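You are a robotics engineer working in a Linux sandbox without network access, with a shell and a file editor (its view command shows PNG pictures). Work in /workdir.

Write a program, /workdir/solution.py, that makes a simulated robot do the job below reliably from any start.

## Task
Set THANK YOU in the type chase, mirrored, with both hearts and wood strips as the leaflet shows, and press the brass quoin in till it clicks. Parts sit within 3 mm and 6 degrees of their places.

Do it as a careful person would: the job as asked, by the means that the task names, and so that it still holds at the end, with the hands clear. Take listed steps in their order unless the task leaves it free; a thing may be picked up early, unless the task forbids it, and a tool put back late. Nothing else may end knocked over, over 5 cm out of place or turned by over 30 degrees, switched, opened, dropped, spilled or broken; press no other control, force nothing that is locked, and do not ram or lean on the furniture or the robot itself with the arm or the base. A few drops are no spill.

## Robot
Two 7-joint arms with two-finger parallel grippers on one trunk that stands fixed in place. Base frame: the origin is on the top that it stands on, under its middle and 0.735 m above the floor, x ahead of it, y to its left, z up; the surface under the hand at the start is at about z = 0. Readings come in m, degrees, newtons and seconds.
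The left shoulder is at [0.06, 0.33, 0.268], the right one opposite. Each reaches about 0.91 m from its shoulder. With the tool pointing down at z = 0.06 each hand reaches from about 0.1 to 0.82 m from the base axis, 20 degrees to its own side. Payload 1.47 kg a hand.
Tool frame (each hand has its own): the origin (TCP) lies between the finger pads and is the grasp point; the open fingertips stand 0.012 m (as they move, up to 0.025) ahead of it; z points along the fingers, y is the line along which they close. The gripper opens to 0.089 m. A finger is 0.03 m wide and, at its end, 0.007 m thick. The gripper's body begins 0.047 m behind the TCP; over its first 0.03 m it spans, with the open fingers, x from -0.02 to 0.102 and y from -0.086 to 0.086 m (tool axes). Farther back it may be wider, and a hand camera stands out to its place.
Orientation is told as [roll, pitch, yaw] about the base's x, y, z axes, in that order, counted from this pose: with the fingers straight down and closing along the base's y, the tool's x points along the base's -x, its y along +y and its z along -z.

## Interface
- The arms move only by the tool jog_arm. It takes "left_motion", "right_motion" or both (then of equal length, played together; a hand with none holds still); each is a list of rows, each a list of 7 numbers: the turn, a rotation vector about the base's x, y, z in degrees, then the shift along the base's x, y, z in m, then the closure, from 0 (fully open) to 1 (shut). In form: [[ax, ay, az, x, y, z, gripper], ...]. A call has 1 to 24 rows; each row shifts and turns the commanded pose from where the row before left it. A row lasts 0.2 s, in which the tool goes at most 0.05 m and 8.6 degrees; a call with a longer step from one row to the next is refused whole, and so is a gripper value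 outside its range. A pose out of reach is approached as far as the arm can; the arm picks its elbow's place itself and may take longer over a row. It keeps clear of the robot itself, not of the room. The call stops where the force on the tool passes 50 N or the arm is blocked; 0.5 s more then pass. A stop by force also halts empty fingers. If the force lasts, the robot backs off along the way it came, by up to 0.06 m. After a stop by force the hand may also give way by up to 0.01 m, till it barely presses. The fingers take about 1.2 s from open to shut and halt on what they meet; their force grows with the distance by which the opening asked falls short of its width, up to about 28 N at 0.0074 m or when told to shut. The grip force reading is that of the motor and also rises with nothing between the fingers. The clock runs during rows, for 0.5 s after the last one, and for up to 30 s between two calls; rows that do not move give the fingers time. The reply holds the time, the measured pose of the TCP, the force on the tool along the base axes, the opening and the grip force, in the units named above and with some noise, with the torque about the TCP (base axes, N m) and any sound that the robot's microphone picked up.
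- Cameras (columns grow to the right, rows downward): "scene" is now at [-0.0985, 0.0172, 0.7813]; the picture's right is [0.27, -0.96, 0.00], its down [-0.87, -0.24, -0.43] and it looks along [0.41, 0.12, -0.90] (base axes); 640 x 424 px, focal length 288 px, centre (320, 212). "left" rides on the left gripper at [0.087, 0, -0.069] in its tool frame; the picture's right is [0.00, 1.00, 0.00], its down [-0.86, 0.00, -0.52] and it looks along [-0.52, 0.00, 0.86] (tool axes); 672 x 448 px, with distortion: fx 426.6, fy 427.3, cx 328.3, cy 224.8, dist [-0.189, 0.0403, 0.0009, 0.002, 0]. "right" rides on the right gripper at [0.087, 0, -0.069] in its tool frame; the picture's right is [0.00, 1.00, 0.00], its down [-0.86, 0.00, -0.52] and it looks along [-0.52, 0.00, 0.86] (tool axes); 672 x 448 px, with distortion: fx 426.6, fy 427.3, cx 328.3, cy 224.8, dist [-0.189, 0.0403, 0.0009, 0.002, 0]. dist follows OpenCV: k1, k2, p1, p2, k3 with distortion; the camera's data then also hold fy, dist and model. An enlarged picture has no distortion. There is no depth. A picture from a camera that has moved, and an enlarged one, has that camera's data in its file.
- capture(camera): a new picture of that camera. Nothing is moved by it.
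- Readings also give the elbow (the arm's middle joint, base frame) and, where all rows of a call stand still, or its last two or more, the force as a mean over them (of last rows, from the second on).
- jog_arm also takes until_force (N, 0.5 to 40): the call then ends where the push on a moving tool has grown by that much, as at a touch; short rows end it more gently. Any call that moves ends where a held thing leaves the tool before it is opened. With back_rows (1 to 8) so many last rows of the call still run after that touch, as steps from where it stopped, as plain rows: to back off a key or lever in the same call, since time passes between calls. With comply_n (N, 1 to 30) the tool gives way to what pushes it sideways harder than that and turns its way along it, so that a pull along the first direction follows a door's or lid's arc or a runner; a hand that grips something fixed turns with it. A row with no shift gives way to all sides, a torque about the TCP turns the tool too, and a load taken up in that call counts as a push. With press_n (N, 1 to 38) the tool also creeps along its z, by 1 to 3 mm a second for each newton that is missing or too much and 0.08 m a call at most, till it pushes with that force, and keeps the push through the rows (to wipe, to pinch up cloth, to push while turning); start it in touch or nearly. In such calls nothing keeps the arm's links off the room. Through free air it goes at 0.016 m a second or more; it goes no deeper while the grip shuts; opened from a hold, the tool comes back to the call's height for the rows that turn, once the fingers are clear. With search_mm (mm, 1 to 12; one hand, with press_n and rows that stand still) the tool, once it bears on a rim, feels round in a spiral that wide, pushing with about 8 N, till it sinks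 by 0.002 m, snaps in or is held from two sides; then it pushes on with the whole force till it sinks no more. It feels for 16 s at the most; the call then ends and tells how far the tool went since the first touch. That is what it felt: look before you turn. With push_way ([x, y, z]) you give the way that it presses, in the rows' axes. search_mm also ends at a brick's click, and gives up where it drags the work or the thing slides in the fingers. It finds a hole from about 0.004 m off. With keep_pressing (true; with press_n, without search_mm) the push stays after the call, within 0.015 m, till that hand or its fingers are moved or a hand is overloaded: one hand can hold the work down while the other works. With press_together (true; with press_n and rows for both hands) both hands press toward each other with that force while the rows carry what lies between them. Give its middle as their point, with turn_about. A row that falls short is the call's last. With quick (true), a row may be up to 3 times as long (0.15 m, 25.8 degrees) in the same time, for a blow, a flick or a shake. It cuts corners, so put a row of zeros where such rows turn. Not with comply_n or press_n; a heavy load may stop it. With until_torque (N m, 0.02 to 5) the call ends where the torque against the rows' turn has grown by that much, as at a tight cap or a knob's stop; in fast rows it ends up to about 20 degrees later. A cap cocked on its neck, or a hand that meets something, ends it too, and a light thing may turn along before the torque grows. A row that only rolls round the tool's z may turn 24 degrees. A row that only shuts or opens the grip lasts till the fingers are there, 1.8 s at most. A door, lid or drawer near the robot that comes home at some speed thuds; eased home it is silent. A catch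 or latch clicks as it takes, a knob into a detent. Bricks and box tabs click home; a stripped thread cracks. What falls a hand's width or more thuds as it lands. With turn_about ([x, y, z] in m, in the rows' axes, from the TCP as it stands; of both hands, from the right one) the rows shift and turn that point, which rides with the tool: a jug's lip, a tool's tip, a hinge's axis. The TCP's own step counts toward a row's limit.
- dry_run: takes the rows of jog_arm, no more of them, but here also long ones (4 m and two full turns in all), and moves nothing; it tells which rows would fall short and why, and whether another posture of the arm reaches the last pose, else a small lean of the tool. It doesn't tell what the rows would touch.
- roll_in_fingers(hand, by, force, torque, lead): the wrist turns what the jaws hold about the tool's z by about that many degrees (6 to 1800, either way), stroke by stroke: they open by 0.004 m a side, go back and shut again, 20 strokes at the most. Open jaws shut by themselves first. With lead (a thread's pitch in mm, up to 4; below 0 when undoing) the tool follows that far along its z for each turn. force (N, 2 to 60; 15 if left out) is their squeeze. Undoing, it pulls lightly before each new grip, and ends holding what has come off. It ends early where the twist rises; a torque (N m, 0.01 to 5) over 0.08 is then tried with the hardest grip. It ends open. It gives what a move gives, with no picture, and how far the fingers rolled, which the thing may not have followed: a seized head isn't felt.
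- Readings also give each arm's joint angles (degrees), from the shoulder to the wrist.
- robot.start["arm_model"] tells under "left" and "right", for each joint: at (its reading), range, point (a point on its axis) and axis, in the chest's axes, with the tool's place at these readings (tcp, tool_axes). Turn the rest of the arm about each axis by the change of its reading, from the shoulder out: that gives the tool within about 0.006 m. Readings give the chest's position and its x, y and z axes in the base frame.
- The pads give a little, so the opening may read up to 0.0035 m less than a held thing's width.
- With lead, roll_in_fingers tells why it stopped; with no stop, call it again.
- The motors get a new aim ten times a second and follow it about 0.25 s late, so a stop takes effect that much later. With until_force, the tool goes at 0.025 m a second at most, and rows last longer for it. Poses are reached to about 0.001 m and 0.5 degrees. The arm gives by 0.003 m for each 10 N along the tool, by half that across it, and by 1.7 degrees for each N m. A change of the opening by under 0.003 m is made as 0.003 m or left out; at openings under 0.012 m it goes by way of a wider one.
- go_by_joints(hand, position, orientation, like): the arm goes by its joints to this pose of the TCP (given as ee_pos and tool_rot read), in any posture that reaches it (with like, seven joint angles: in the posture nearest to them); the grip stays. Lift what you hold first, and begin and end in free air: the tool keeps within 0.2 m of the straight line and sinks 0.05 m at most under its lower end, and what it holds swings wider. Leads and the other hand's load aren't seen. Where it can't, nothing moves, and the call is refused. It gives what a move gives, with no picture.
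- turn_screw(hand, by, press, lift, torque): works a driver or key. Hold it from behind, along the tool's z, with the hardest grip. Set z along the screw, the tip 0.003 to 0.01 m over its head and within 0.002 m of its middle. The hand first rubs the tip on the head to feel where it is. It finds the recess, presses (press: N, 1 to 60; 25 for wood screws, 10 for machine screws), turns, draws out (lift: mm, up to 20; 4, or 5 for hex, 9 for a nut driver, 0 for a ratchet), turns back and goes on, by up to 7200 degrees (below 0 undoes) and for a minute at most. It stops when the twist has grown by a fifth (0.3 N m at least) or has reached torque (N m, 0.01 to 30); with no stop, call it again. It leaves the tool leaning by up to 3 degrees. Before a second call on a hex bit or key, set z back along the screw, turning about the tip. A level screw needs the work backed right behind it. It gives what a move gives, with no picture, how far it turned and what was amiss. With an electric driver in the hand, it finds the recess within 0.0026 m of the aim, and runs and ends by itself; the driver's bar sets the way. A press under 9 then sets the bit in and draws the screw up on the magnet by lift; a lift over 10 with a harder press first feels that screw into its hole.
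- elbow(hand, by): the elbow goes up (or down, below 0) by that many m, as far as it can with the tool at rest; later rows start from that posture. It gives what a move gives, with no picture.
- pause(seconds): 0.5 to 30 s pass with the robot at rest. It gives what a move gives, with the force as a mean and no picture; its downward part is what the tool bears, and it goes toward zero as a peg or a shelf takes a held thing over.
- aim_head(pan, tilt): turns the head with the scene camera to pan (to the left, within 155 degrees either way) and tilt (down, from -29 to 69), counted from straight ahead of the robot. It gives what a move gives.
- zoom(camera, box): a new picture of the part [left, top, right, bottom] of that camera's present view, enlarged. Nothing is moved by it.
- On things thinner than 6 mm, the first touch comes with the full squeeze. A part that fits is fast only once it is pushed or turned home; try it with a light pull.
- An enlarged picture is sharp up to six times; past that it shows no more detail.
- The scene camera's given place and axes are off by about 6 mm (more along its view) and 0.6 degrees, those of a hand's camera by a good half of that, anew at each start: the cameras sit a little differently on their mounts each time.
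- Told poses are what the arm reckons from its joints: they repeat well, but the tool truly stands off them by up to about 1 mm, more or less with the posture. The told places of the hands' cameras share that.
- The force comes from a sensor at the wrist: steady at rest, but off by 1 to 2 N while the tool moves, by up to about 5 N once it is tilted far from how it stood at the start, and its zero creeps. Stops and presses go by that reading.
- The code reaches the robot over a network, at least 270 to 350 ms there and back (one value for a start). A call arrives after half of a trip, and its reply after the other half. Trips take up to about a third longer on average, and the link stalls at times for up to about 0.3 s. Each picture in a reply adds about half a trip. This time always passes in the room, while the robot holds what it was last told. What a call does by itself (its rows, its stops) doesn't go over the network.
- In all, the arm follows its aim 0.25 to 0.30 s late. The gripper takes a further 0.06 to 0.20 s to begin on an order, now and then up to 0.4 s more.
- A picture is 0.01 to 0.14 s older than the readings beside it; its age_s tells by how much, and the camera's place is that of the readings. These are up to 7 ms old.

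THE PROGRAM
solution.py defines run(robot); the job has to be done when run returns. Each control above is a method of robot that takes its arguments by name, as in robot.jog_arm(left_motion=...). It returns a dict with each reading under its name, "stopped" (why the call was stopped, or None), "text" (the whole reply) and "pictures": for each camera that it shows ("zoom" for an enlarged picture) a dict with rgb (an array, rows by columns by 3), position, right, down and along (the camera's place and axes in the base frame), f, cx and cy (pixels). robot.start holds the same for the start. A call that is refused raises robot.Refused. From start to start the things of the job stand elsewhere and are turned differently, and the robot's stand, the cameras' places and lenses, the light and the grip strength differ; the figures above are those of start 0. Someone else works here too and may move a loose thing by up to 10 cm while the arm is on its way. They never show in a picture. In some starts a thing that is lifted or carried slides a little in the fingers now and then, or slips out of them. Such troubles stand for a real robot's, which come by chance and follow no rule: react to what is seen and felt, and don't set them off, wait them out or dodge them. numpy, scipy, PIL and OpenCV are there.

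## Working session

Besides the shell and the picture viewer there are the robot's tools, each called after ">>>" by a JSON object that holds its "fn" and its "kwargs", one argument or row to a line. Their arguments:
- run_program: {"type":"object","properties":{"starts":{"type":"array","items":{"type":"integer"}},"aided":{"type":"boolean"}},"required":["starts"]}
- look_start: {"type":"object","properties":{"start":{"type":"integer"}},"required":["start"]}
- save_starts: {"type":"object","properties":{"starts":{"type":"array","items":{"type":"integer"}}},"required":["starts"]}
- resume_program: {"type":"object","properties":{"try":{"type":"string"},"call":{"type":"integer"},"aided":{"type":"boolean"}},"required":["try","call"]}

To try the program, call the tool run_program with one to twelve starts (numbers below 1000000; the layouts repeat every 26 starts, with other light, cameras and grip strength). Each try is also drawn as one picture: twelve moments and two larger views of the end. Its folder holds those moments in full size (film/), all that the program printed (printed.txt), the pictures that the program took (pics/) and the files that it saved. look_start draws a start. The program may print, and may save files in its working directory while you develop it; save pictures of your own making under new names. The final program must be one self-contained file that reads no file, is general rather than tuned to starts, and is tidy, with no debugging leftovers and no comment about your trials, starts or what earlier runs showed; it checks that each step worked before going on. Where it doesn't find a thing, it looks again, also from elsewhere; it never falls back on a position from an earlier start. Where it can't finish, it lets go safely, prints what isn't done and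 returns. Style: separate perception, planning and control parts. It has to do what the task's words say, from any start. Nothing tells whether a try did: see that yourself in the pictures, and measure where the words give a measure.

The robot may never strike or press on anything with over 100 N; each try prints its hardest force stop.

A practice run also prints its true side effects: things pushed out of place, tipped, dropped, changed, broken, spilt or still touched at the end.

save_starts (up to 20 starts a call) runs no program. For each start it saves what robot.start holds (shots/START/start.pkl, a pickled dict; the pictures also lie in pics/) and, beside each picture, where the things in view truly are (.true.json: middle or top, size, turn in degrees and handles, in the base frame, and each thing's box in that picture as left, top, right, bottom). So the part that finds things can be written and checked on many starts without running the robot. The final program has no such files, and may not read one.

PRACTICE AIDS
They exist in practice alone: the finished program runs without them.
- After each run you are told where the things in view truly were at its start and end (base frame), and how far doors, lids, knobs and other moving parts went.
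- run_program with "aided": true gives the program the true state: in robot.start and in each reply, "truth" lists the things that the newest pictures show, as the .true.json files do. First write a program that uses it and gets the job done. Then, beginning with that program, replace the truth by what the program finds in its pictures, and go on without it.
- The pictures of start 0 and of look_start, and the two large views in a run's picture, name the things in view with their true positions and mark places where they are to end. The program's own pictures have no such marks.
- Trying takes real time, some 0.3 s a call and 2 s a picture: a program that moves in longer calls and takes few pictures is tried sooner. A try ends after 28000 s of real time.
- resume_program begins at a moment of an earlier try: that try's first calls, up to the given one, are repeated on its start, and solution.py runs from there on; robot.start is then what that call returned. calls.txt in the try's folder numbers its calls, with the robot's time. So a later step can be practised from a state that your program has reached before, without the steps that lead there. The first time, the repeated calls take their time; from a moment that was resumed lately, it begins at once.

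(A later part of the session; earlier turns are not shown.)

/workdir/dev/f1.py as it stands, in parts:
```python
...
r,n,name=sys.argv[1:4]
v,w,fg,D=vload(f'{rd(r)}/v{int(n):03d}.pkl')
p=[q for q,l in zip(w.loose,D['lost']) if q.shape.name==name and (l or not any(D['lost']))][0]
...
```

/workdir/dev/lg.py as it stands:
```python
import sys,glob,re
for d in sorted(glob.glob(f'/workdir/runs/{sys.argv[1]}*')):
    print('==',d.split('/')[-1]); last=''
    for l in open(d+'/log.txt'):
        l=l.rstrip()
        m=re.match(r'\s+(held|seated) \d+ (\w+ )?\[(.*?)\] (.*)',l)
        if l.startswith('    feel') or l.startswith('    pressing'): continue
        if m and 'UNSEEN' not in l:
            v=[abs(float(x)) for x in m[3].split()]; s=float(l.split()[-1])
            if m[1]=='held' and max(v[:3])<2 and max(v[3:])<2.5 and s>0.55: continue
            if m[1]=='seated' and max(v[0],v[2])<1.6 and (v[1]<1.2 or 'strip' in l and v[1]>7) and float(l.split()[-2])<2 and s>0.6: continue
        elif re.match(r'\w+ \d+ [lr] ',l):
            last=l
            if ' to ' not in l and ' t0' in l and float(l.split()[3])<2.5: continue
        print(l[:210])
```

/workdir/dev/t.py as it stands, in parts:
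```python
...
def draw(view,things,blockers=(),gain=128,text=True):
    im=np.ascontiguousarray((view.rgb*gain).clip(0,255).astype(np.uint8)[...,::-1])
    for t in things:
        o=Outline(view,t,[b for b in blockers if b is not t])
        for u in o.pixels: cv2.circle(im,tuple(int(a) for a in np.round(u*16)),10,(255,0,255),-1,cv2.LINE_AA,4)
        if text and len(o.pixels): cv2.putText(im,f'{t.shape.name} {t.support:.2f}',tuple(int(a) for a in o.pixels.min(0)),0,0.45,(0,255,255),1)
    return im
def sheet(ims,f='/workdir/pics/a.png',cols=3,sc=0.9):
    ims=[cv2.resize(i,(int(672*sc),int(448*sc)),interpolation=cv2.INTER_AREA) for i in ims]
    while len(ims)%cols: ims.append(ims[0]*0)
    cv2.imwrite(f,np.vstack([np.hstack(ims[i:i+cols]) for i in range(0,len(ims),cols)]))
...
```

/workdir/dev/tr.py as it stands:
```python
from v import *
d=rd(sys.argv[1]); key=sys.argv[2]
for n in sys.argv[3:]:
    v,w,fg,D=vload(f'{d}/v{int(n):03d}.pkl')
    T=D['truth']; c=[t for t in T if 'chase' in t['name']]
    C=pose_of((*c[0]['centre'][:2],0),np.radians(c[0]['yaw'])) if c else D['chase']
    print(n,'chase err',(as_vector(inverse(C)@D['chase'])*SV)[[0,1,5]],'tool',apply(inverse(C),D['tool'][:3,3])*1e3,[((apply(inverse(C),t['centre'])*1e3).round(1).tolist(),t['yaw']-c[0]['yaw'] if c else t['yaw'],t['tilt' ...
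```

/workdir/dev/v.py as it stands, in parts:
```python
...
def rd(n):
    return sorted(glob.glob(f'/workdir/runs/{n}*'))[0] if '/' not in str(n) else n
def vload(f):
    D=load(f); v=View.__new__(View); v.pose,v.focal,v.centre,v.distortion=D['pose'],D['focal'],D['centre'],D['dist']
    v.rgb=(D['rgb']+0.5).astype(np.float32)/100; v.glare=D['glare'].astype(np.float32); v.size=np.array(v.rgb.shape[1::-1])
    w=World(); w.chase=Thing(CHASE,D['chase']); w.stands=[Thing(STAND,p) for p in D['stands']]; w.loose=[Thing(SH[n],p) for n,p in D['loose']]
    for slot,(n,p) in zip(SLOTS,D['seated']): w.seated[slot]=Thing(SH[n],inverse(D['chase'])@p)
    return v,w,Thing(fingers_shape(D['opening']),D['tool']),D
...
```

```bash
cd /workdir; python3 dev/lg.py 028 | grep -v '! posture' | cut -c1-170
```

```text
== 028_start13
stock 49 missing ['K'] stands ['[534.2 -17.7 -90.3]', '[695.3 301.6 176.9]', '[729.9 -96.4 90.2]']  corr [-4.2 1.9 -3.3 0.2 0.2 0.7] err .....wood f:4.y type:4..heart :4.
stock 52 missing [] stands ['[534.2 -17.7 -90.3]', '[695.3 301.6 176.9]', '[729.9 -96.4 90.2]']  corr [-4.2 1.9 -3.3 0.2 0.2 0.7] err .....wood f:4.y type:4..heart :4...
T 52 r 3.6 from [117, 243, 10] t0 to [277, 13] t0 lean 15
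A 121 l 3.3 from [102, -51, 10] t0 to [327, -112] t0 lean 15
>> 176 Setback: the fingers did not get hold of the K.
K 180 l 3.4 from [178, 494, 10] t0 to [252, -87] t0 lean 15
Y 258 l 4.9 from [171, 341, 10] t0 to [252, -87] t0 lean 30
heart 352 r 5.3 from [445, 270, 10] t0 to [302, -112] t0 lean 45
  seated 415 heart [-3.4 -0.1 0.4] 0.1 0.82
>> 415 Setback: the heart does not lie in its place.
  FALLEN 418 heart ('[313.6 195.8 17.7]', -92, 1, np.float64(0.72)) [([0.314, 0.197, 0.02], -92.0, 0)]
>> 418 Setback: no hand can bring the heart.
  FALLEN 419 heart ('[313.6 195.8 17.8]', -92, 1, np.float64(0.72)) [([0.314, 0.197, 0.02], -92.0, 0)]
>> 419 Setback: no hand can bring the heart.
  FALLEN 420 heart ('[313.6 195.8 17.8]', -92, 1, np.float64(0.74)) [([0.314, 0.197, 0.02], -92.0, 0)]
>> 420 Setback: no hand can bring the heart.
  FALLEN 421 heart ('[313.6 195.8 17.8]', -92, 1, np.float64(0.73)) [([0.314, 0.197, 0.02], -92.0, 0)]
>> 421 Setback: no hand can bring the heart.
  FALLEN 422 heart ('[313.5 195.7 17.6]', -92, 1, np.float64(0.78)) [([0.314, 0.197, 0.02], -92.0, 0)]
>> 422 Setback: no hand can bring the heart.
  FALLEN 423 heart ('[313.6 195.8 17.7]', -92, 1, np.float64(0.72)) [([0.314, 0.197, 0.02], -92.0, 0)]
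>> 423 Setback: no hand can bring the heart.
  FALLEN 424 heart ('[313.6 195.8 17.8]', -92, 1, np.float64(0.73)) [([0.314, 0.197, 0.02], -92.0, 0)]
>> 424 Setback: no hand can bring the heart.
  FALLEN 425 heart ('[313.6 195.8 17.7]', -92, 1, np.float64(0.74)) [([0.314, 0.197, 0.02], -92.0, 0)]
>> 425 Setback: no hand can bring the heart.
  FALLEN 426 heart ('[313.6 195.8 17.8]', -92, 1, np.float64(0.74)) [([0.314, 0.197, 0.02], -92.0, 0)]
>> 426 Setback: no hand can bring the heart.
  FALLEN 427 heart ('[313.6 195.8 17.8]', -92, 1, np.float64(0.72)) [([0.314, 0.197, 0.02], -92.0, 0)]
>> 427 Setback: no hand can bring the heart.
  FALLEN 428 heart ('[313.5 195.7 17.6]', -93, 1, np.float64(0.73)) [([0.314, 0.197, 0.02], -92.0, 0)]
>> 428 Setback: no hand can bring the heart.
  FALLEN 429 heart ('[313.5 195.7 17.7]', -92, 1, np.float64(0.76)) [([0.314, 0.197, 0.02], -92.0, 0)]
>> 429 Setback: no hand can bring the heart.
  FALLEN 430 heart ('[313.6 195.8 17.8]', -92, 1, np.float64(0.71)) [([0.314, 0.197, 0.02], -92.0, 0)]
>> 430 Setback: no hand can bring the heart.
  FALLEN 431 heart ('[313.5 195.7 17.6]', -92, 1, np.float64(0.73)) [([0.314, 0.197, 0.02], -92.0, 0)]
>> 431 Setback: no hand can bring the heart.
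  FALLEN 432 heart ('[313.6 195.8 17.9]', -92, 1, np.float64(0.74)) [([0.314, 0.197, 0.02], -92.0, 0)]
>> 432 Setback: no hand can bring the heart.
  FALLEN 433 heart ('[313.6 195.8 17.7]', -92, 1, np.float64(0.76)) [([0.314, 0.197, 0.02], -92.0, 0)]
>> 433 Setback: no hand can bring the heart.
  FALLEN 434 heart ('[313.5 195.8 17.7]', -92, 1, np.float64(0.79)) [([0.314, 0.197, 0.02], -92.0, 0)]
>> 434 Setback: no hand can bring the heart.
  FALLEN 435 heart ('[313.5 195.7 17.7]', -92, 1, np.float64(0.76)) [([0.314, 0.197, 0.02], -92.0, 0)]
>> 435 Setback: no hand can bring the heart.
  FALLEN 436 heart ('[313.5 195.9 17.7]', -93, 1, np.float64(0.75)) [([0.314, 0.197, 0.02], -92.0, 0)]
>> 436 Setback: no hand can bring the heart.
  FALLEN 437 heart ('[313.6 195.8 17.7]', -92, 1, np.float64(0.76)) [([0.314, 0.197, 0.02], -92.0, 0)]
>> 437 Setback: no hand can bring the heart.
  FALLEN 438 heart ('[313.6 195.8 17.7]', -92, 1, np.float64(0.73)) [([0.314, 0.197, 0.02], -92.0, 0)]
>> 438 Setback: no hand can bring the heart.
  FALLEN 439 heart ('[313.5 195.8 17.7]', -92, 1, np.float64(0.76)) [([0.314, 0.197, 0.02], -92.0, 0)]
>> 439 Setback: no hand can bring the heart.
  FALLEN 440 heart ('[313.5 195.7 17.5]', -92, 1, np.float64(0.72)) [([0.314, 0.197, 0.02], -92.0, 0)]
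>> 440 Setback: no hand can bring the heart.
  FALLEN 441 heart ('[313.5 195.8 17.7]', -93, 1, np.float64(0.72)) [([0.314, 0.197, 0.02], -92.0, 0)]
>> 441 Setback: no hand can bring the heart.
  FALLEN 442 heart ('[313.6 195.8 17.7]', -92, 1, np.float64(0.74)) [([0.314, 0.197, 0.02], -92.0, 0)]
>> 442 Setback: no hand can bring the heart.
  FALLEN 443 heart ('[313.5 195.7 17.7]', -92, 1, np.float64(0.8)) [([0.314, 0.197, 0.02], -92.0, 0)]
>> 443 Setback: no hand can bring the heart.
  FALLEN 444 heart ('[313.5 195.8 17.7]', -92, 1, np.float64(0.73)) [([0.314, 0.197, 0.02], -92.0, 0)]
>> 444 Setback: no hand can bring the heart.
  FALLEN 445 heart ('[313.5 195.7 17.7]', -92, 1, np.float64(0.84)) [([0.314, 0.197, 0.02], -92.0, 0)]
>> 445 Setback: no hand can bring the heart.
  FALLEN 446 heart ('[313.6 195.8 17.7]', -92, 1, np.float64(0.74)) [([0.314, 0.197, 0.02], -92.0, 0)]
>> 446 Setback: no hand can bring the heart.
>> 446 Stopped, as too much has gone wrong. Not done: heart, strip, quoin.
cpu 316 calls 452
FINAL . . . . . . . . . . . strip:56.5mm/0/z0/t0 quoin:158.5mm/52/z-8/t0
== 028_start18
stock 51 missing ['T'] stands ['[534.6 -18.3 -90.2]', '[698.2 307.8 179.2]', '[730.2 -99.8 90.5]'] K:0.89 corr [2.7 0.9 1.3 0.2 -0.3 -0.2] err ....k type:4.......brass :4
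stock 54 missing [] stands ['[534.6 -18.3 -90.2]', '[698.2 307.8 179.2]', '[730.2 -99.8 90.5]']  corr [2.7 0.9 1.3 0.2 -0.3 -0.2] err .............brass :4.
T 54 l 3.6 from [224, 462, 10] t0
K 128 l 7.5 from [150, 376, 10] t0 to [183, -73] t0 lean 45
  seated 168 K [0.9 -3.7 0.3] 0.1 0.83
>> 168 Setback: the K does not lie in its place.
  FALLEN 171 K ('[357.7 150.1 17.7]', -91, 1, np.float64(0.98)) [([0.358, 0.15, 0.02], -91.0, 0)]
K 171 r 0.5 from [358, 150, 18] t1
   ! 190 jog_arm stopped in row 3 (right hand): the held thing left the tool; the commanded pose is now the measured one
>> 190 Setback: the right hand did not get there: stopped in row 3 (right hand): the held thing left the tool; the commanded pose is now the measured one.
>> 192 Setback: the K has slipped out.
  FALLEN 195 K ('[358.8 151.1 19.6]', -90, 1, np.float64(0.86)) [([0.358, 0.151, 0.02], -89.0, 0)]
K 195 r 0.3 from [359, 151, 20] t1
  REVIEW 213 T [0.2 -0.0 1.1] 2.9 0.94
>> 318 Setback: the O does not go down.
  held 322 [-0.4 0.0 -3.3 -0.0 1.6 -0.0] 0.86
  seated 433 quoin [0.5 -0.7 2.7] 0.9 1.00
   ! 441 jog_arm heard: snap
   press 442 [1.1 -56.7 60.4] [0.8, 0.5, -0.4] True
>> 444 The type is set and the quoin has clicked.
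cpu 91 calls 452
FINAL . . . . . . . . . . . . .
== 028_start19
stock 47 missing ['strip'] stands ['[525.8 67.6 -88.4]', '[698.0 399.7 179.1]', '[772.3 123.0 89.6]']  corr [9.6 4.7 -8.9 0.5 -0.5 -0.3] err .t type:6.a type:4.k type:4wo
stock 50 missing [] stands ['[525.8 67.6 -88.4]', '[698.0 399.7 179.1]', '[772.3 123.0 89.6]']  corr [9.6 4.7 -8.9 0.5 -0.5 -0.3] err .t type:6.a type:4.k type:4wood f:6.
T 50 l 3.7 from [211, 394, 10] t0 to [278, 15] t0 lean 15
  REVIEW 158 T [0.0 0.1 0.4] 3.0 0.96
  seated 184 strip [-1.7 -19.0 -1.2] 0.2 0.94
Y 224 l 3.6 from [439, 390, 10] t0 to [278, 15] t0 lean 15
   ! 267 jog_arm stopped in row 4 (left hand): the held thing left the tool; the commanded pose is now the measured one
>> 267 Setback: the left hand did not get there: stopped in row 4 (left hand): the held thing left the tool; the commanded pose is now the measured one.
>> 269 Setback: the O has slipped out.
U 291 l 5.2 from [172, 325, 10] t0 to [328, -60] t0 lean 30
strip 344 l 2.7 from [199, 490, 6] t0
quoin 372 l 5.0 from [78, 425, 8] t0 to [278, -60] t0 lean 30
  seated 409 quoin [0.2 -0.1 2.0] 1.0 0.99
   ! 416 jog_arm heard: snap
   press 417 [0.0 -56.4 66.1] [0.2, -0.7, -0.2] True
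>> 419 The type is set and the quoin has clicked.
cpu 85 calls 425
FINAL . . . . . . . . . . . . .
== 028_start21
stock 49 missing ['A', 'K', 'strip'] stands ['[515.8 57.1 -89.1]', '[699.2 404.3 -180.0]', '[728.5 0.8 90.6]']  corr [-0.0 -8.3 2.4 -0.5 -0.1 -0.5] err ....wood f:597....
stock 52 missing ['strip'] stands ['[515.8 57.1 -89.1]', '[699.2 404.3 -180.0]', '[728.5 0.8 90.6]']  corr [-0.0 -8.3 2.4 -0.5 -0.1 -0.5] err .t type:7...wood f:597......
stock 56 missing [] stands ['[515.8 57.1 -89.1]', '[699.2 404.3 -180.0]', '[728.5 0.8 90.6]']  corr [-0.0 -8.3 2.4 -0.5 -0.1 -0.5] err .t type:7............
T 56 l 5.3 from [434, 413, 10] t0 to [269, -30] t0 lean 15
  REVIEW 168 T [-2.1 0.1 1.1] 1.3 0.88
K 168 l 4.9 from [94, 418, 10] t0 to [269, -30] t0 lean 30
  held 185 [-0.2 0.2 0.4 0.7 0.0 -0.1] 0.48
>> 202 Setback: the K does not fit in at the end of its line.
>> 227 Setback: the K does not fit in at the end of its line.
  REVIEW 237 N [-3.8 -1.1 0.1] 0.9 0.93
  FALLEN 239 N ('[257.2 176.4 17.8]', -90, 0, np.float64(0.93)) [([0.257, 0.175, 0.02], 90.0, 0)]
  REVIEW 256 T [-2.2 0.1 1.2] 1.1 0.98
  held 307 [-0.8 0.1 -2.8 -0.0 -0.3 -0.1] 0.81
  seated 321 strip [2.5 0.2 0.3] 0.5 0.69
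  seated 505 quoin [-0.3 -0.2 1.6] 0.9 1.00
   ! 511 jog_arm stops so far: 1, the hardest at 50 N
   ! 511 jog_arm stopped in row 2 (left hand): the force on the tool passed its limit at 50 N (the readings are from after the stop); the commanded pose is now the measur
   ! 512 jog_arm stops so far: 1, the hardest at 50 N
   ! 513 jog_arm stops so far: 1, the hardest at 50 N
   ! 514 jog_arm heard: snap
   ! 514 jog_arm stops so far: 1, the hardest at 50 N
   ! 515 jog_arm stops so far: 1, the hardest at 50 N
   press 515 [-0.4 -56.1 59.4] [0.4, -0.3, 0.4] True
   ! 516 jog_arm stops so far: 1, the hardest at 50 N
>> 517 The type is set and the quoin has clicked.
   ! 518 go_by_joints stops so far: 1, the hardest at 50 N
   ! 519 go_by_joints stops so far: 1, the hardest at 50 N
   ! 520 go_by_joints stops so far: 1, the hardest at 50 N
   ! 521 go_by_joints stops so far: 1, the hardest at 50 N
   ! 522 go_by_joints stops so far: 1, the hardest at 50 N
   ! 523 go_by_joints stops so far: 1, the hardest at 50 N
cpu 96 calls 523
FINAL . . . . . . . . . . . . .
== 028_start24
stock 48 missing ['heart', 'O', 'heart', 'strip'] stands ['[699.7 -92.0 -180.0]', '[535.9 -419.3 -89.8]']  corr [-0.2 2.8 1.5 0.2 -0.2 -0.2] err .........wood f:617.
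stock 52 missing ['strip'] stands ['[699.7 -92.0 -180.0]', '[535.9 -419.3 -89.8]']  corr [-0.2 2.8 1.5 0.2 -0.2 -0.2] err ............wood f:617.
stock 56 missing ['strip'] stands ['[699.7 -92.0 -180.0]', '[535.9 -419.3 -89.8]']  corr [-0.2 2.8 1.5 0.2 -0.2 -0.2] err ............wood f:617.
stock 60 missing [] stands ['[699.7 -92.0 -180.0]', '[535.9 -419.3 -89.8]'] strip:0.78 corr [-0.2 2.8 1.5 0.2 -0.2 -0.2] err ............wood f:37.
  held 87 [-1.1 0.1 -2.6 0.0 2.4 0.0] 0.73
  seated 95 H [-0.2 -2.8 0.2] 0.4 0.91
>> 95 Setback: the H does not lie in its place.
  FALLEN 98 H ('[306.9 -288.2 18.8]', 116, 0, np.float64(0.94)) [([0.306, -0.288, 0.02], 116.0, 0)]
  seated 115 H [-0.4 -2.3 0.6] 0.5 0.95
  REVIEW 115 H [-0.2 -2.3 0.8] 0.6 0.95
  held 127 [-1.0 -0.0 -3.2 -0.0 2.2 0.0] 0.70
N 135 r 3.6 from [227, -437, 10] t0
  seated 152 N [1.1 -2.0 0.2] 0.1 0.88
  REVIEW 152 N [1.1 -2.0 0.3] 0.2 0.89
  seated 172 K [0.8 -3.3 0.6] 0.3 0.61
>> 172 Setback: the K does not lie in its place.
  FALLEN 175 K ('[267.5 -207.1 18.1]', -64, 0, np.float64(0.77)) [([0.267, -0.207, 0.02], -65.0, 0)]
  seated 193 K [0.7 -3.2 0.5] 0.4 0.64
>> 193 Setback: the K does not lie in its place.
  FALLEN 196 K ('[267.8 -207.0 18.0]', -64, 1, np.float64(0.78)) [([0.267, -0.207, 0.02], -64.0, 0)]
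K 196 r 0.3 from [268, -207, 18] t1
  seated 214 K [0.8 -3.1 0.7] 0.3 0.63
>> 214 Setback: the K does not lie in its place.
  FALLEN 217 K ('[267.7 -206.8 18.0]', -64, 1, np.float64(0.89)) [([0.267, -0.207, 0.02], -64.0, 0)]
K 217 r 0.4 from [268, -207, 18] t1
  seated 235 K [0.9 -2.0 0.5] 0.3 0.73
heart 271 r 2.8 from [241, -567, 10] t0 to [383, -73] t0 lean 0
O 348 r 1.8 from [269, -673, 10] t0 to [383, -73] t0 lean 0
   ! 365 go_by_joints stopped (right hand): the held thing left the tool; the commanded pose is now the measured one
>> 365 Setback: the right hand did not get there: stopped (right hand): the held thing left the tool; the commanded pose is now the measured one.
>> 368 Setback: the O has slipped out.
  FALLEN 371 O None []
  FALLEN 373 O None []
  FALLEN 375 O None []
  FALLEN 377 O None []
stock 388 missing [] stands ['[699.7 -92.0 -180.0]', '[535.9 -419.3 -89.8]'] strip:0.78 corr [-0.2 2.8 1.5 0.2 -0.2 -0.2] err .wood f:581.o type:287.heart :101wood f:37.
stock 391 missing [] stands ['[699.7 -92.0 -180.0]', '[535.9 -419.3 -89.8]'] O:0.84 strip:0.78 corr [-0.2 2.8 1.5 0.2 -0.2 -0.2] err .wood f:581.o type:82.heart :101wood 
stock 395 missing [] stands ['[699.7 -92.0 -180.0]', '[535.9 -419.3 -89.8]'] strip:0.78 corr [-0.2 2.8 1.5 0.2 -0.2 -0.2] err .wood f:581.o type:83.heart :102wood f:37.
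stock 399 missing [] stands ['[699.7 -92.0 -180.0]', '[535.9 -419.3 -89.8]'] strip:0.77 corr [-0.2 2.8 1.5 0.2 -0.2 -0.2] err .wood f:579.o type:83.heart :102wood f:39.
O 399 r 2.0 from [325, -612, 10] t0 to [383, -73] t0 lean 0
  seated 447 O [0.1 -2.5 -0.7] 0.3 0.98
  REVIEW 447 O [0.0 -2.5 -0.8] 0.3 0.97
heart 465 r 1.8 from [299, -482, 10] t0 to [383, -73] t0 lean 0
  held 486 [0.7 0.0 -2.8 0.0 0.4 0.0] 0.79
>> 515 Setback: the heart does not fit in at the end of its line.
heart 525 l 2.5 from [359, -174, 10] t0
  seated 545 heart [1.0 -2.5 0.2] 0.2 0.79
strip 545 r 3.8 from [367, -595, 6] t0 to [258, -48] t0 lean 0
   ! 566 go_by_joints stopped (right hand): the held thing left the tool; the commanded pose is now the measured one
>> 566 Setback: the right hand did not get there: stopped (right hand): the held thing left the tool; the commanded pose is now the measured one.
strip 570 l 2.6 from [259, -50, 6] t0
  REVIEW 598 heart [0.7 -2.2 0.3] 0.7 0.92
quoin 607 l 3.5 from [421, -159, 8] t0 to [358, -173] t0 lean 0
>> 628 Setback: go_by_joints was refused: it found no way there; nothing moved.
quoin 634 l 4.2 from [359, -198, 8] t0
>> 640 Setback: go_by_joints was refused: it found no way there; nothing moved.
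quoin 646 l 7.2 from [358, -199, 8] t0
>> 652 Setback: go_by_joints was refused: it found no way there; nothing moved.
quoin 658 r 7.6 from [358, -199, 8] t0
  seated 691 quoin [0.0 -0.0 2.3] 0.5 0.98
>> 706 Setback: go_by_joints was refused: it found no way there; nothing moved.
>> 707 Setback: go_by_joints was refused: it found no way there; nothing moved.
   ! 728 jog_arm heard: snap
   press 729 [-0.1 -56.2 67.5] [-0.1, -0.4, 0.4] True
>> 731 The type is set and the quoin has clicked.
cpu 167 calls 739
FINAL . . . . . . . . . . . . .
== 028_start25
stock 48 missing ['H', 'N', 'O', 'strip'] stands ['[648.5 -37.4 -179.7]', '[483.7 -365.2 -89.7]']  corr [-0.8 -4.1 2.4 0.1 -0.1 0.1] err ....wood f:5..u type:5heart :4woo
stock 52 missing [] stands ['[648.5 -37.4 -179.7]', '[483.7 -365.2 -89.7]'] H:0.88 N:0.80 corr [-0.8 -4.1 2.4 0.1 -0.1 0.1] err ......wood f:5...u type:5heart :4..album :
T 52 r 2.2 from [-21, -92, 10] t0 to [279, -122] t0 lean 0
>> 65 Setback: go_by_joints was refused: it found no way there; nothing moved.
N 129 r 3.0 from [34, -438, 10] t0 to [229, -72] t0 lean 30
  held 145 [-1.2 -0.0 -3.3 -0.1 15.0 0.0] 0.68
>> 145 Setback: the N has shifted in the fingers.
  seated 228 strip [0.0 0.0 0.0] UNSEEN
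heart 231 l 2.8 from [90, -194, 10] t0 to [279, -122] t0 lean 0
   ! 240 go_by_joints stopped (left hand): the held thing left the tool; the commanded pose is now the measured one
>> 240 Setback: the left hand did not get there: stopped (left hand): the held thing left the tool; the commanded pose is now the measured one.
O 284 r 2.6 from [329, -547, 10] t0 to [279, -122] t0 lean 0
U 339 r 2.1 from [133, 86, 10] t0 to [279, -97] t0 lean 0
strip 426 r 3.4 from [157, -544, 6] t0 to [254, -97] t0 lean 0
  held 441 [0.0 0.1 -2.0 0.0 -0.3 0.0] 0.84
quoin 481 r 4.0 from [187, -439, 8] t0 to [254, -97] t0 lean 15
quoin 494 r 4.6 from [185, -430, 8] t0 to [254, -97] t0 lean 15
  seated 536 quoin [0.2 -0.2 2.5] 0.2 0.97
   ! 543 jog_arm heard: snap
   press 544 [-0.0 -56.1 60.1] [0.4, 0.3, 0.2] True
>> 546 The type is set and the quoin has clicked.
cpu 96 calls 554
FINAL . . . . . . . . . . . . .
```

```bash
cd /workdir; f(){ grep -v 'stops so far' runs/028_start$1/log.txt | grep -B$3 -A$4 "$2" | cut -c1-150; echo; }; f 21 'seated 505' 3 9; f 21 '>> 202' 20 0;  f 21 '>> 227' 4 0; f 18 '>> 168' 7 0; f 18 '>> 318' 6 0; f 24 '>> 95' 6 0;  f 24 '>> 172' 7 0; f 24 '>> 515' 5 0; f 13 '>> 415' 7 0; sed -n 504,513p runs/028_start21/calls.txt | tr '\n' ';'; ls runs/028_start21 | grep 'v5'
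```

```text
    feel 495 [-0.0 -0.0 -26.0] - [-131.0 136.4 35.6] [0.4, -0.2, 0.5]
  held 500 [0.3 0.2 -0.4 -0.0 -0.7 -0.2] 0.98
    feel 502 [0.0 0.0 -31.0] T [-0.5 -55.9 46.1] [0.6, -1.0, -0.3]
  seated 505 quoin [-0.3 -0.2 1.6] 0.9 1.00
    feel 510 [0.0 0.0 -11.6] T [-0.2 -55.8 50.2] [0.2, 0.0, 1.3]
   ! 511 jog_arm stopped in row 2 (left hand): the force on the tool passed its limit at 50 N (the readings are from after the stop); the commanded po
    pressing 12 [0.4, -0.1, 1.5] 
    pressing 22 [-6.4, 3.6, 21.7] 
    pressing 30 [-9.5, 4.8, 29.8] 
   ! 514 jog_arm heard: snap
   press 515 [-0.4 -56.1 59.4] [0.4, -0.3, 0.4] True
  seated 517 quoin [0.5 -0.3 -0.2] 0.2 0.99
>> 517 The type is set and the quoin has clicked.

  seated 151 A [-0.6 -0.0 0.1] 0.9 0.96
N 151 l 0.4 from [254, 39, 10] t0
    feel 156 [-0.0 -0.0 -26.0] - [-166.5 49.0 36.4] [-0.1, -0.2, 0.4]
  held 160 [-0.5 0.0 -0.3 -0.0 -0.5 -0.1] 0.79
    feel 162 [0.0 0.0 -26.5] - [-35.2 44.2 46.5] [0.2, -0.3, 0.3]
    feel 163 [0.1 7.5 0.0] T [-32.1 44.0 46.3] [-0.3, -1.5, 0.3]
    feel 164 [-7.5 0.1 0.0] T [-32.6 48.7 46.1] [0.8, -0.4, 0.1]
    feel 165 [0.0 0.0 -4.5] T [-32.6 48.2 45.0] [0.0, -0.4, 0.1]
  seated 168 N [-0.9 -0.1 0.2] 0.2 0.89
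  REVIEW 168 T [-2.1 0.1 1.1] 1.3 0.88
K 168 l 4.9 from [94, 418, 10] t0 to [269, -30] t0 lean 30
    feel 176 [-0.0 -0.0 -26.0] - [227.1 213.7 33.2] [0.1, -0.3, 0.7]
  held 185 [-0.2 0.2 0.4 0.7 0.0 -0.1] 0.48
    feel 187 [0.0 0.0 -38.0] T [-261.1 33.1 34.0] [-0.3, -0.4, 0.8]
K 189 l 0.5 from [269, -30, 10] t0
    feel 194 [-0.0 -0.0 -26.0] - [-239.6 37.6 36.7] [0.1, -0.5, 0.3]
  held 198 [0.0 -0.0 -0.5 -0.0 -0.8 -0.1] 0.89
    feel 200 [0.0 0.0 -15.0] - [-65.8 44.2 57.7] [0.1, -0.4, 0.2]
    feel 201 [0.1 7.5 0.0] T [-62.0 44.6 57.9] [0.3, -2.0, -0.2]
    feel 202 [0.0 0.0 -11.5] T [-62.2 43.9 49.5] [-0.3, -1.3, 0.0]
>> 202 Setback: the K does not fit in at the end of its line.

  held 223 [0.5 0.0 -0.6 -0.0 0.6 0.0] 0.68
    feel 225 [0.0 0.0 -15.0] - [-67.1 44.6 58.1] [-0.2, -0.2, 0.1]
    feel 226 [0.1 7.5 0.0] T [-61.0 44.4 57.6] [0.0, -1.2, -0.1]
    feel 227 [0.0 0.0 -11.5] T [-61.3 44.4 49.6] [-0.3, -1.7, -0.6]
>> 227 Setback: the K does not fit in at the end of its line.

  held 159 [0.6 0.0 -0.2 -0.0 0.8 0.0] 0.64
    feel 161 [0.0 0.0 -15.0] - [-67.3 44.9 57.2] [-1.0, 0.0, 0.5]
    feel 162 [-0.1 -7.5 -0.0] T [-61.2 44.7 57.7] [-0.7, 1.6, 0.5]
    feel 163 [0.0 0.0 -11.5] - [-61.9 44.4 46.0] [-0.6, 0.3, 0.4]
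    feel 164 [7.5 -0.1 0.0] T [-61.7 45.0 45.7] [-0.3, 1.1, 0.6]
    feel 165 [0.0 0.0 -4.5] T [-61.7 45.1 44.6] [-0.9, 0.5, 1.0]
  seated 168 K [0.9 -3.7 0.3] 0.1 0.83
>> 168 Setback: the K does not lie in its place.

    feel 309 [-0.0 -0.0 -26.0] - [173.6 -20.3 37.0] [-1.0, -0.5, 1.3]
  held 313 [0.8 -0.0 -0.5 -0.0 -0.1 0.0] 0.76
    feel 315 [0.0 0.0 -26.5] T [-5.4 -11.2 49.0] [-0.6, -0.7, 1.1]
    feel 316 [-0.1 -7.5 -0.0] T [-1.7 -11.2 49.1] [-0.6, 0.3, 0.8]
    feel 317 [7.5 -0.1 0.0] T [-1.7 -7.2 48.8] [-1.4, -0.5, 0.9]
    feel 318 [0.0 0.0 -6.9] T [-1.8 -7.3 48.8] [-1.0, -0.2, 1.1]
>> 318 Setback: the O does not go down.

  held 87 [-1.1 0.1 -2.6 0.0 2.4 0.0] 0.73
    feel 89 [0.0 0.0 -26.5] - [24.3 44.4 48.8] [0.0, 0.0, 0.0]
    feel 90 [3.2 -6.8 -0.0] T [28.0 44.7 48.4] [-0.7, 0.8, -0.1]
    feel 91 [6.8 3.2 0.0] T [28.0 45.8 48.6] [-0.2, 0.6, 0.0]
    feel 92 [0.0 0.0 -4.5] T [28.0 45.6 47.5] [-0.5, 0.0, 0.3]
  seated 95 H [-0.2 -2.8 0.2] 0.4 0.91
>> 95 Setback: the H does not lie in its place.

  held 163 [0.1 -0.0 0.5 0.0 0.6 -0.0] 0.73
    feel 165 [0.0 0.0 -15.0] - [-66.4 44.4 56.8] [0.0, -0.2, 0.1]
    feel 166 [3.2 -6.8 -0.0] T [-61.0 44.5 56.6] [-1.2, 1.4, 0.1]
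    feel 167 [0.0 0.0 -11.5] - [-61.2 44.1 45.7] [-0.2, 0.2, 0.1]
    feel 168 [6.8 3.2 0.0] T [-61.1 45.6 45.5] [-0.6, 0.8, 0.4]
    feel 169 [0.0 0.0 -4.5] T [-61.3 45.3 44.3] [-0.4, 0.4, 0.8]
  seated 172 K [0.8 -3.3 0.6] 0.3 0.61
>> 172 Setback: the K does not lie in its place.

    feel 507 [-0.0 -0.0 -26.0] - [-133.7 206.1 36.7] [0.4, -0.3, 0.2]
  held 511 [0.3 0.0 -0.0 0.0 -0.3 0.0] 0.82
    feel 513 [0.0 0.0 -15.0] - [-68.2 -11.0 56.9] [0.3, -0.3, -0.1]
    feel 514 [3.2 -6.8 -0.0] T [-63.6 -11.9 57.1] [-0.1, 1.0, -0.2]
    feel 515 [0.0 0.0 -11.5] T [-63.9 -11.5 51.7] [0.1, 0.1, -0.3]
>> 515 Setback: the heart does not fit in at the end of its line.

  held 406 [0.8 -0.2 -0.3 0.0 0.1 0.0] 0.83
    feel 408 [0.0 0.0 -15.0] - [-69.1 -11.1 58.0] [-0.4, -0.4, -0.1]
    feel 409 [-0.3 -7.5 -0.0] T [-67.7 -11.0 58.0] [0.1, 0.5, -0.1]
    feel 410 [0.0 0.0 -11.5] - [-67.8 -10.7 46.5] [0.2, -0.2, -0.1]
    feel 411 [7.5 -0.3 0.0] T [-68.2 -7.3 46.1] [-0.7, -0.1, 0.1]
    feel 412 [0.0 0.0 -4.5] T [-68.0 -7.0 44.8] [-0.4, -0.5, 0.6]
  seated 415 heart [-3.4 -0.1 0.4] 0.1 0.82
>> 415 Setback: the heart does not lie in its place.

504 1090.1 s jog_arm;505 1090.5 s capture;506 1093.6 s jog_arm;507 1098.2 s go_by_joints;508 1098.6 s capture;509 1100.5 s jog_arm;510 1103.4 s jog_arm;511 1104.7 s jog_arm;512 1107.3 s jog_arm;513 1109.8 s jog_arm;v500.pkl
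v505.pkl
v508.pkl
v517.pkl
```

```bash
cd /workdir/dev; cat > w.py <<'E'
from v import *
ims=[]
for a in sys.argv[1:]:
    r,n=a.split(':'); v,w,fg,D=vload(f'{rd(r)}/v{int(n):03d}.pkl'); T=[w.chase,*w.loose,*map(w.in_chase,w.seated.values()),*w.stands]
    im=draw(v,T,T+[fg],text=False); cv2.putText(im,a,(5,20),0,0.7,(0,255,255),2); ims.append(im)
sheet(ims,cols=min(3,len(ims)),sc=0.9)
E
python3 w.py 028_start13:415 028_start13:418 028_start21:510 
```

```text
Traceback (most recent call last):
  File "/workdir/dev/w.py", line 4, in <module>
    r,n=a.split(':'); v,w,fg,D=vload(f'{rd(r)}/v{int(n):03d}.pkl'); T=[w.chase,*w.loose,*map(w.in_chase,w.seated.values()),*w.stands]
                               ~~~~~^^^^^^^^^^^^^^^^^^^^^^^^^^^^^^
  File "/workdir/dev/v.py", line 6, in vload
    D=load(f); v=View.__new__(View); v.pose,v.focal,v.centre,v.distortion=D['pose'],D['focal'],D['centre'],D['dist']
  File "/workdir/dev/t.py", line 5, in load
    def load(f): return pickle.load(open(f,'rb'))
                                    ~~~~^^^^^^^^
FileNotFoundError: [Errno 2] No such file or directory: '/workdir/runs/028_start21/v510.pkl'
```

View /workdir/pics/a.png

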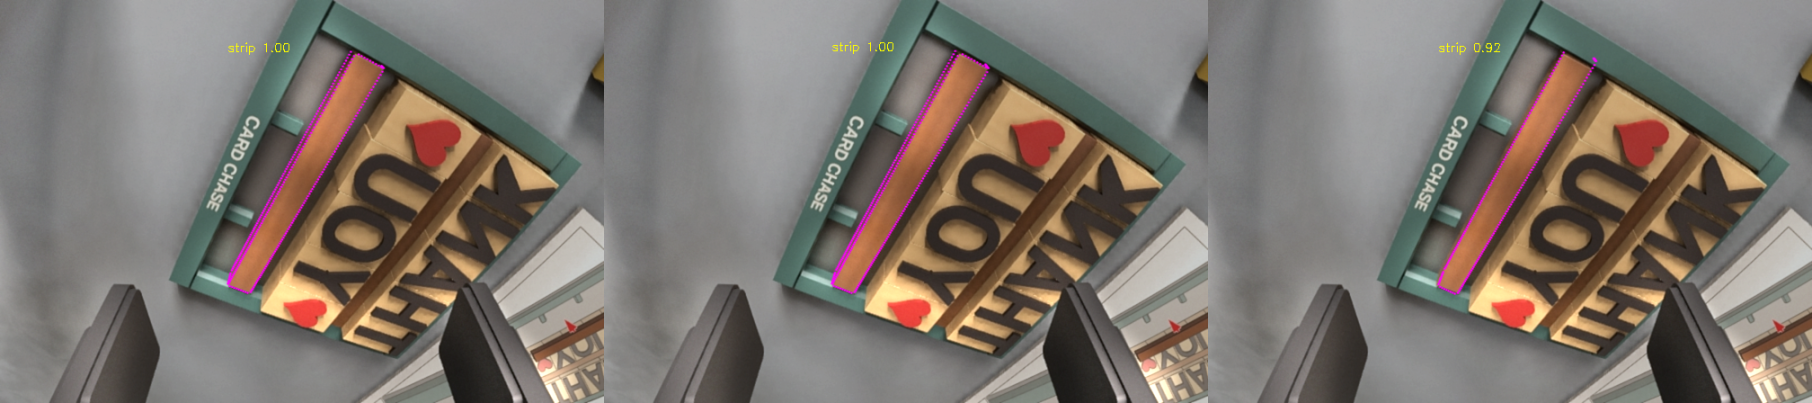

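```bash
cd /workdir/dev; python3 w.py 028_start13:406 028_start13:415 028_start13:418; python3 tr.py 028_start13 heart 406 415 418
```

```text
406 chase err [ 0.46  0.51 -0.1 ] tool [-66.77 -10.74  81.7 ] [([60.3, -6.9, 20.0], 0.0, 0), ([-61.7, -10.2, 57.0], 0.0, 0)]
415 chase err [ 4.6   0.09 -0.12] tool [-63.48  -7.32  79.2 ] [([60.3, -6.9, 20.0], 0.0, 0), ([-58.8, -7.1, 20.0], 0.0, 0)]
418 chase err [ 4.31  0.26 -0.14] tool [-57.88  -7.22 120.1 ] [([60.3, -6.9, 20.0], 0.0, 0), ([-58.8, -7.1, 20.0], 0.0, 0)]
```

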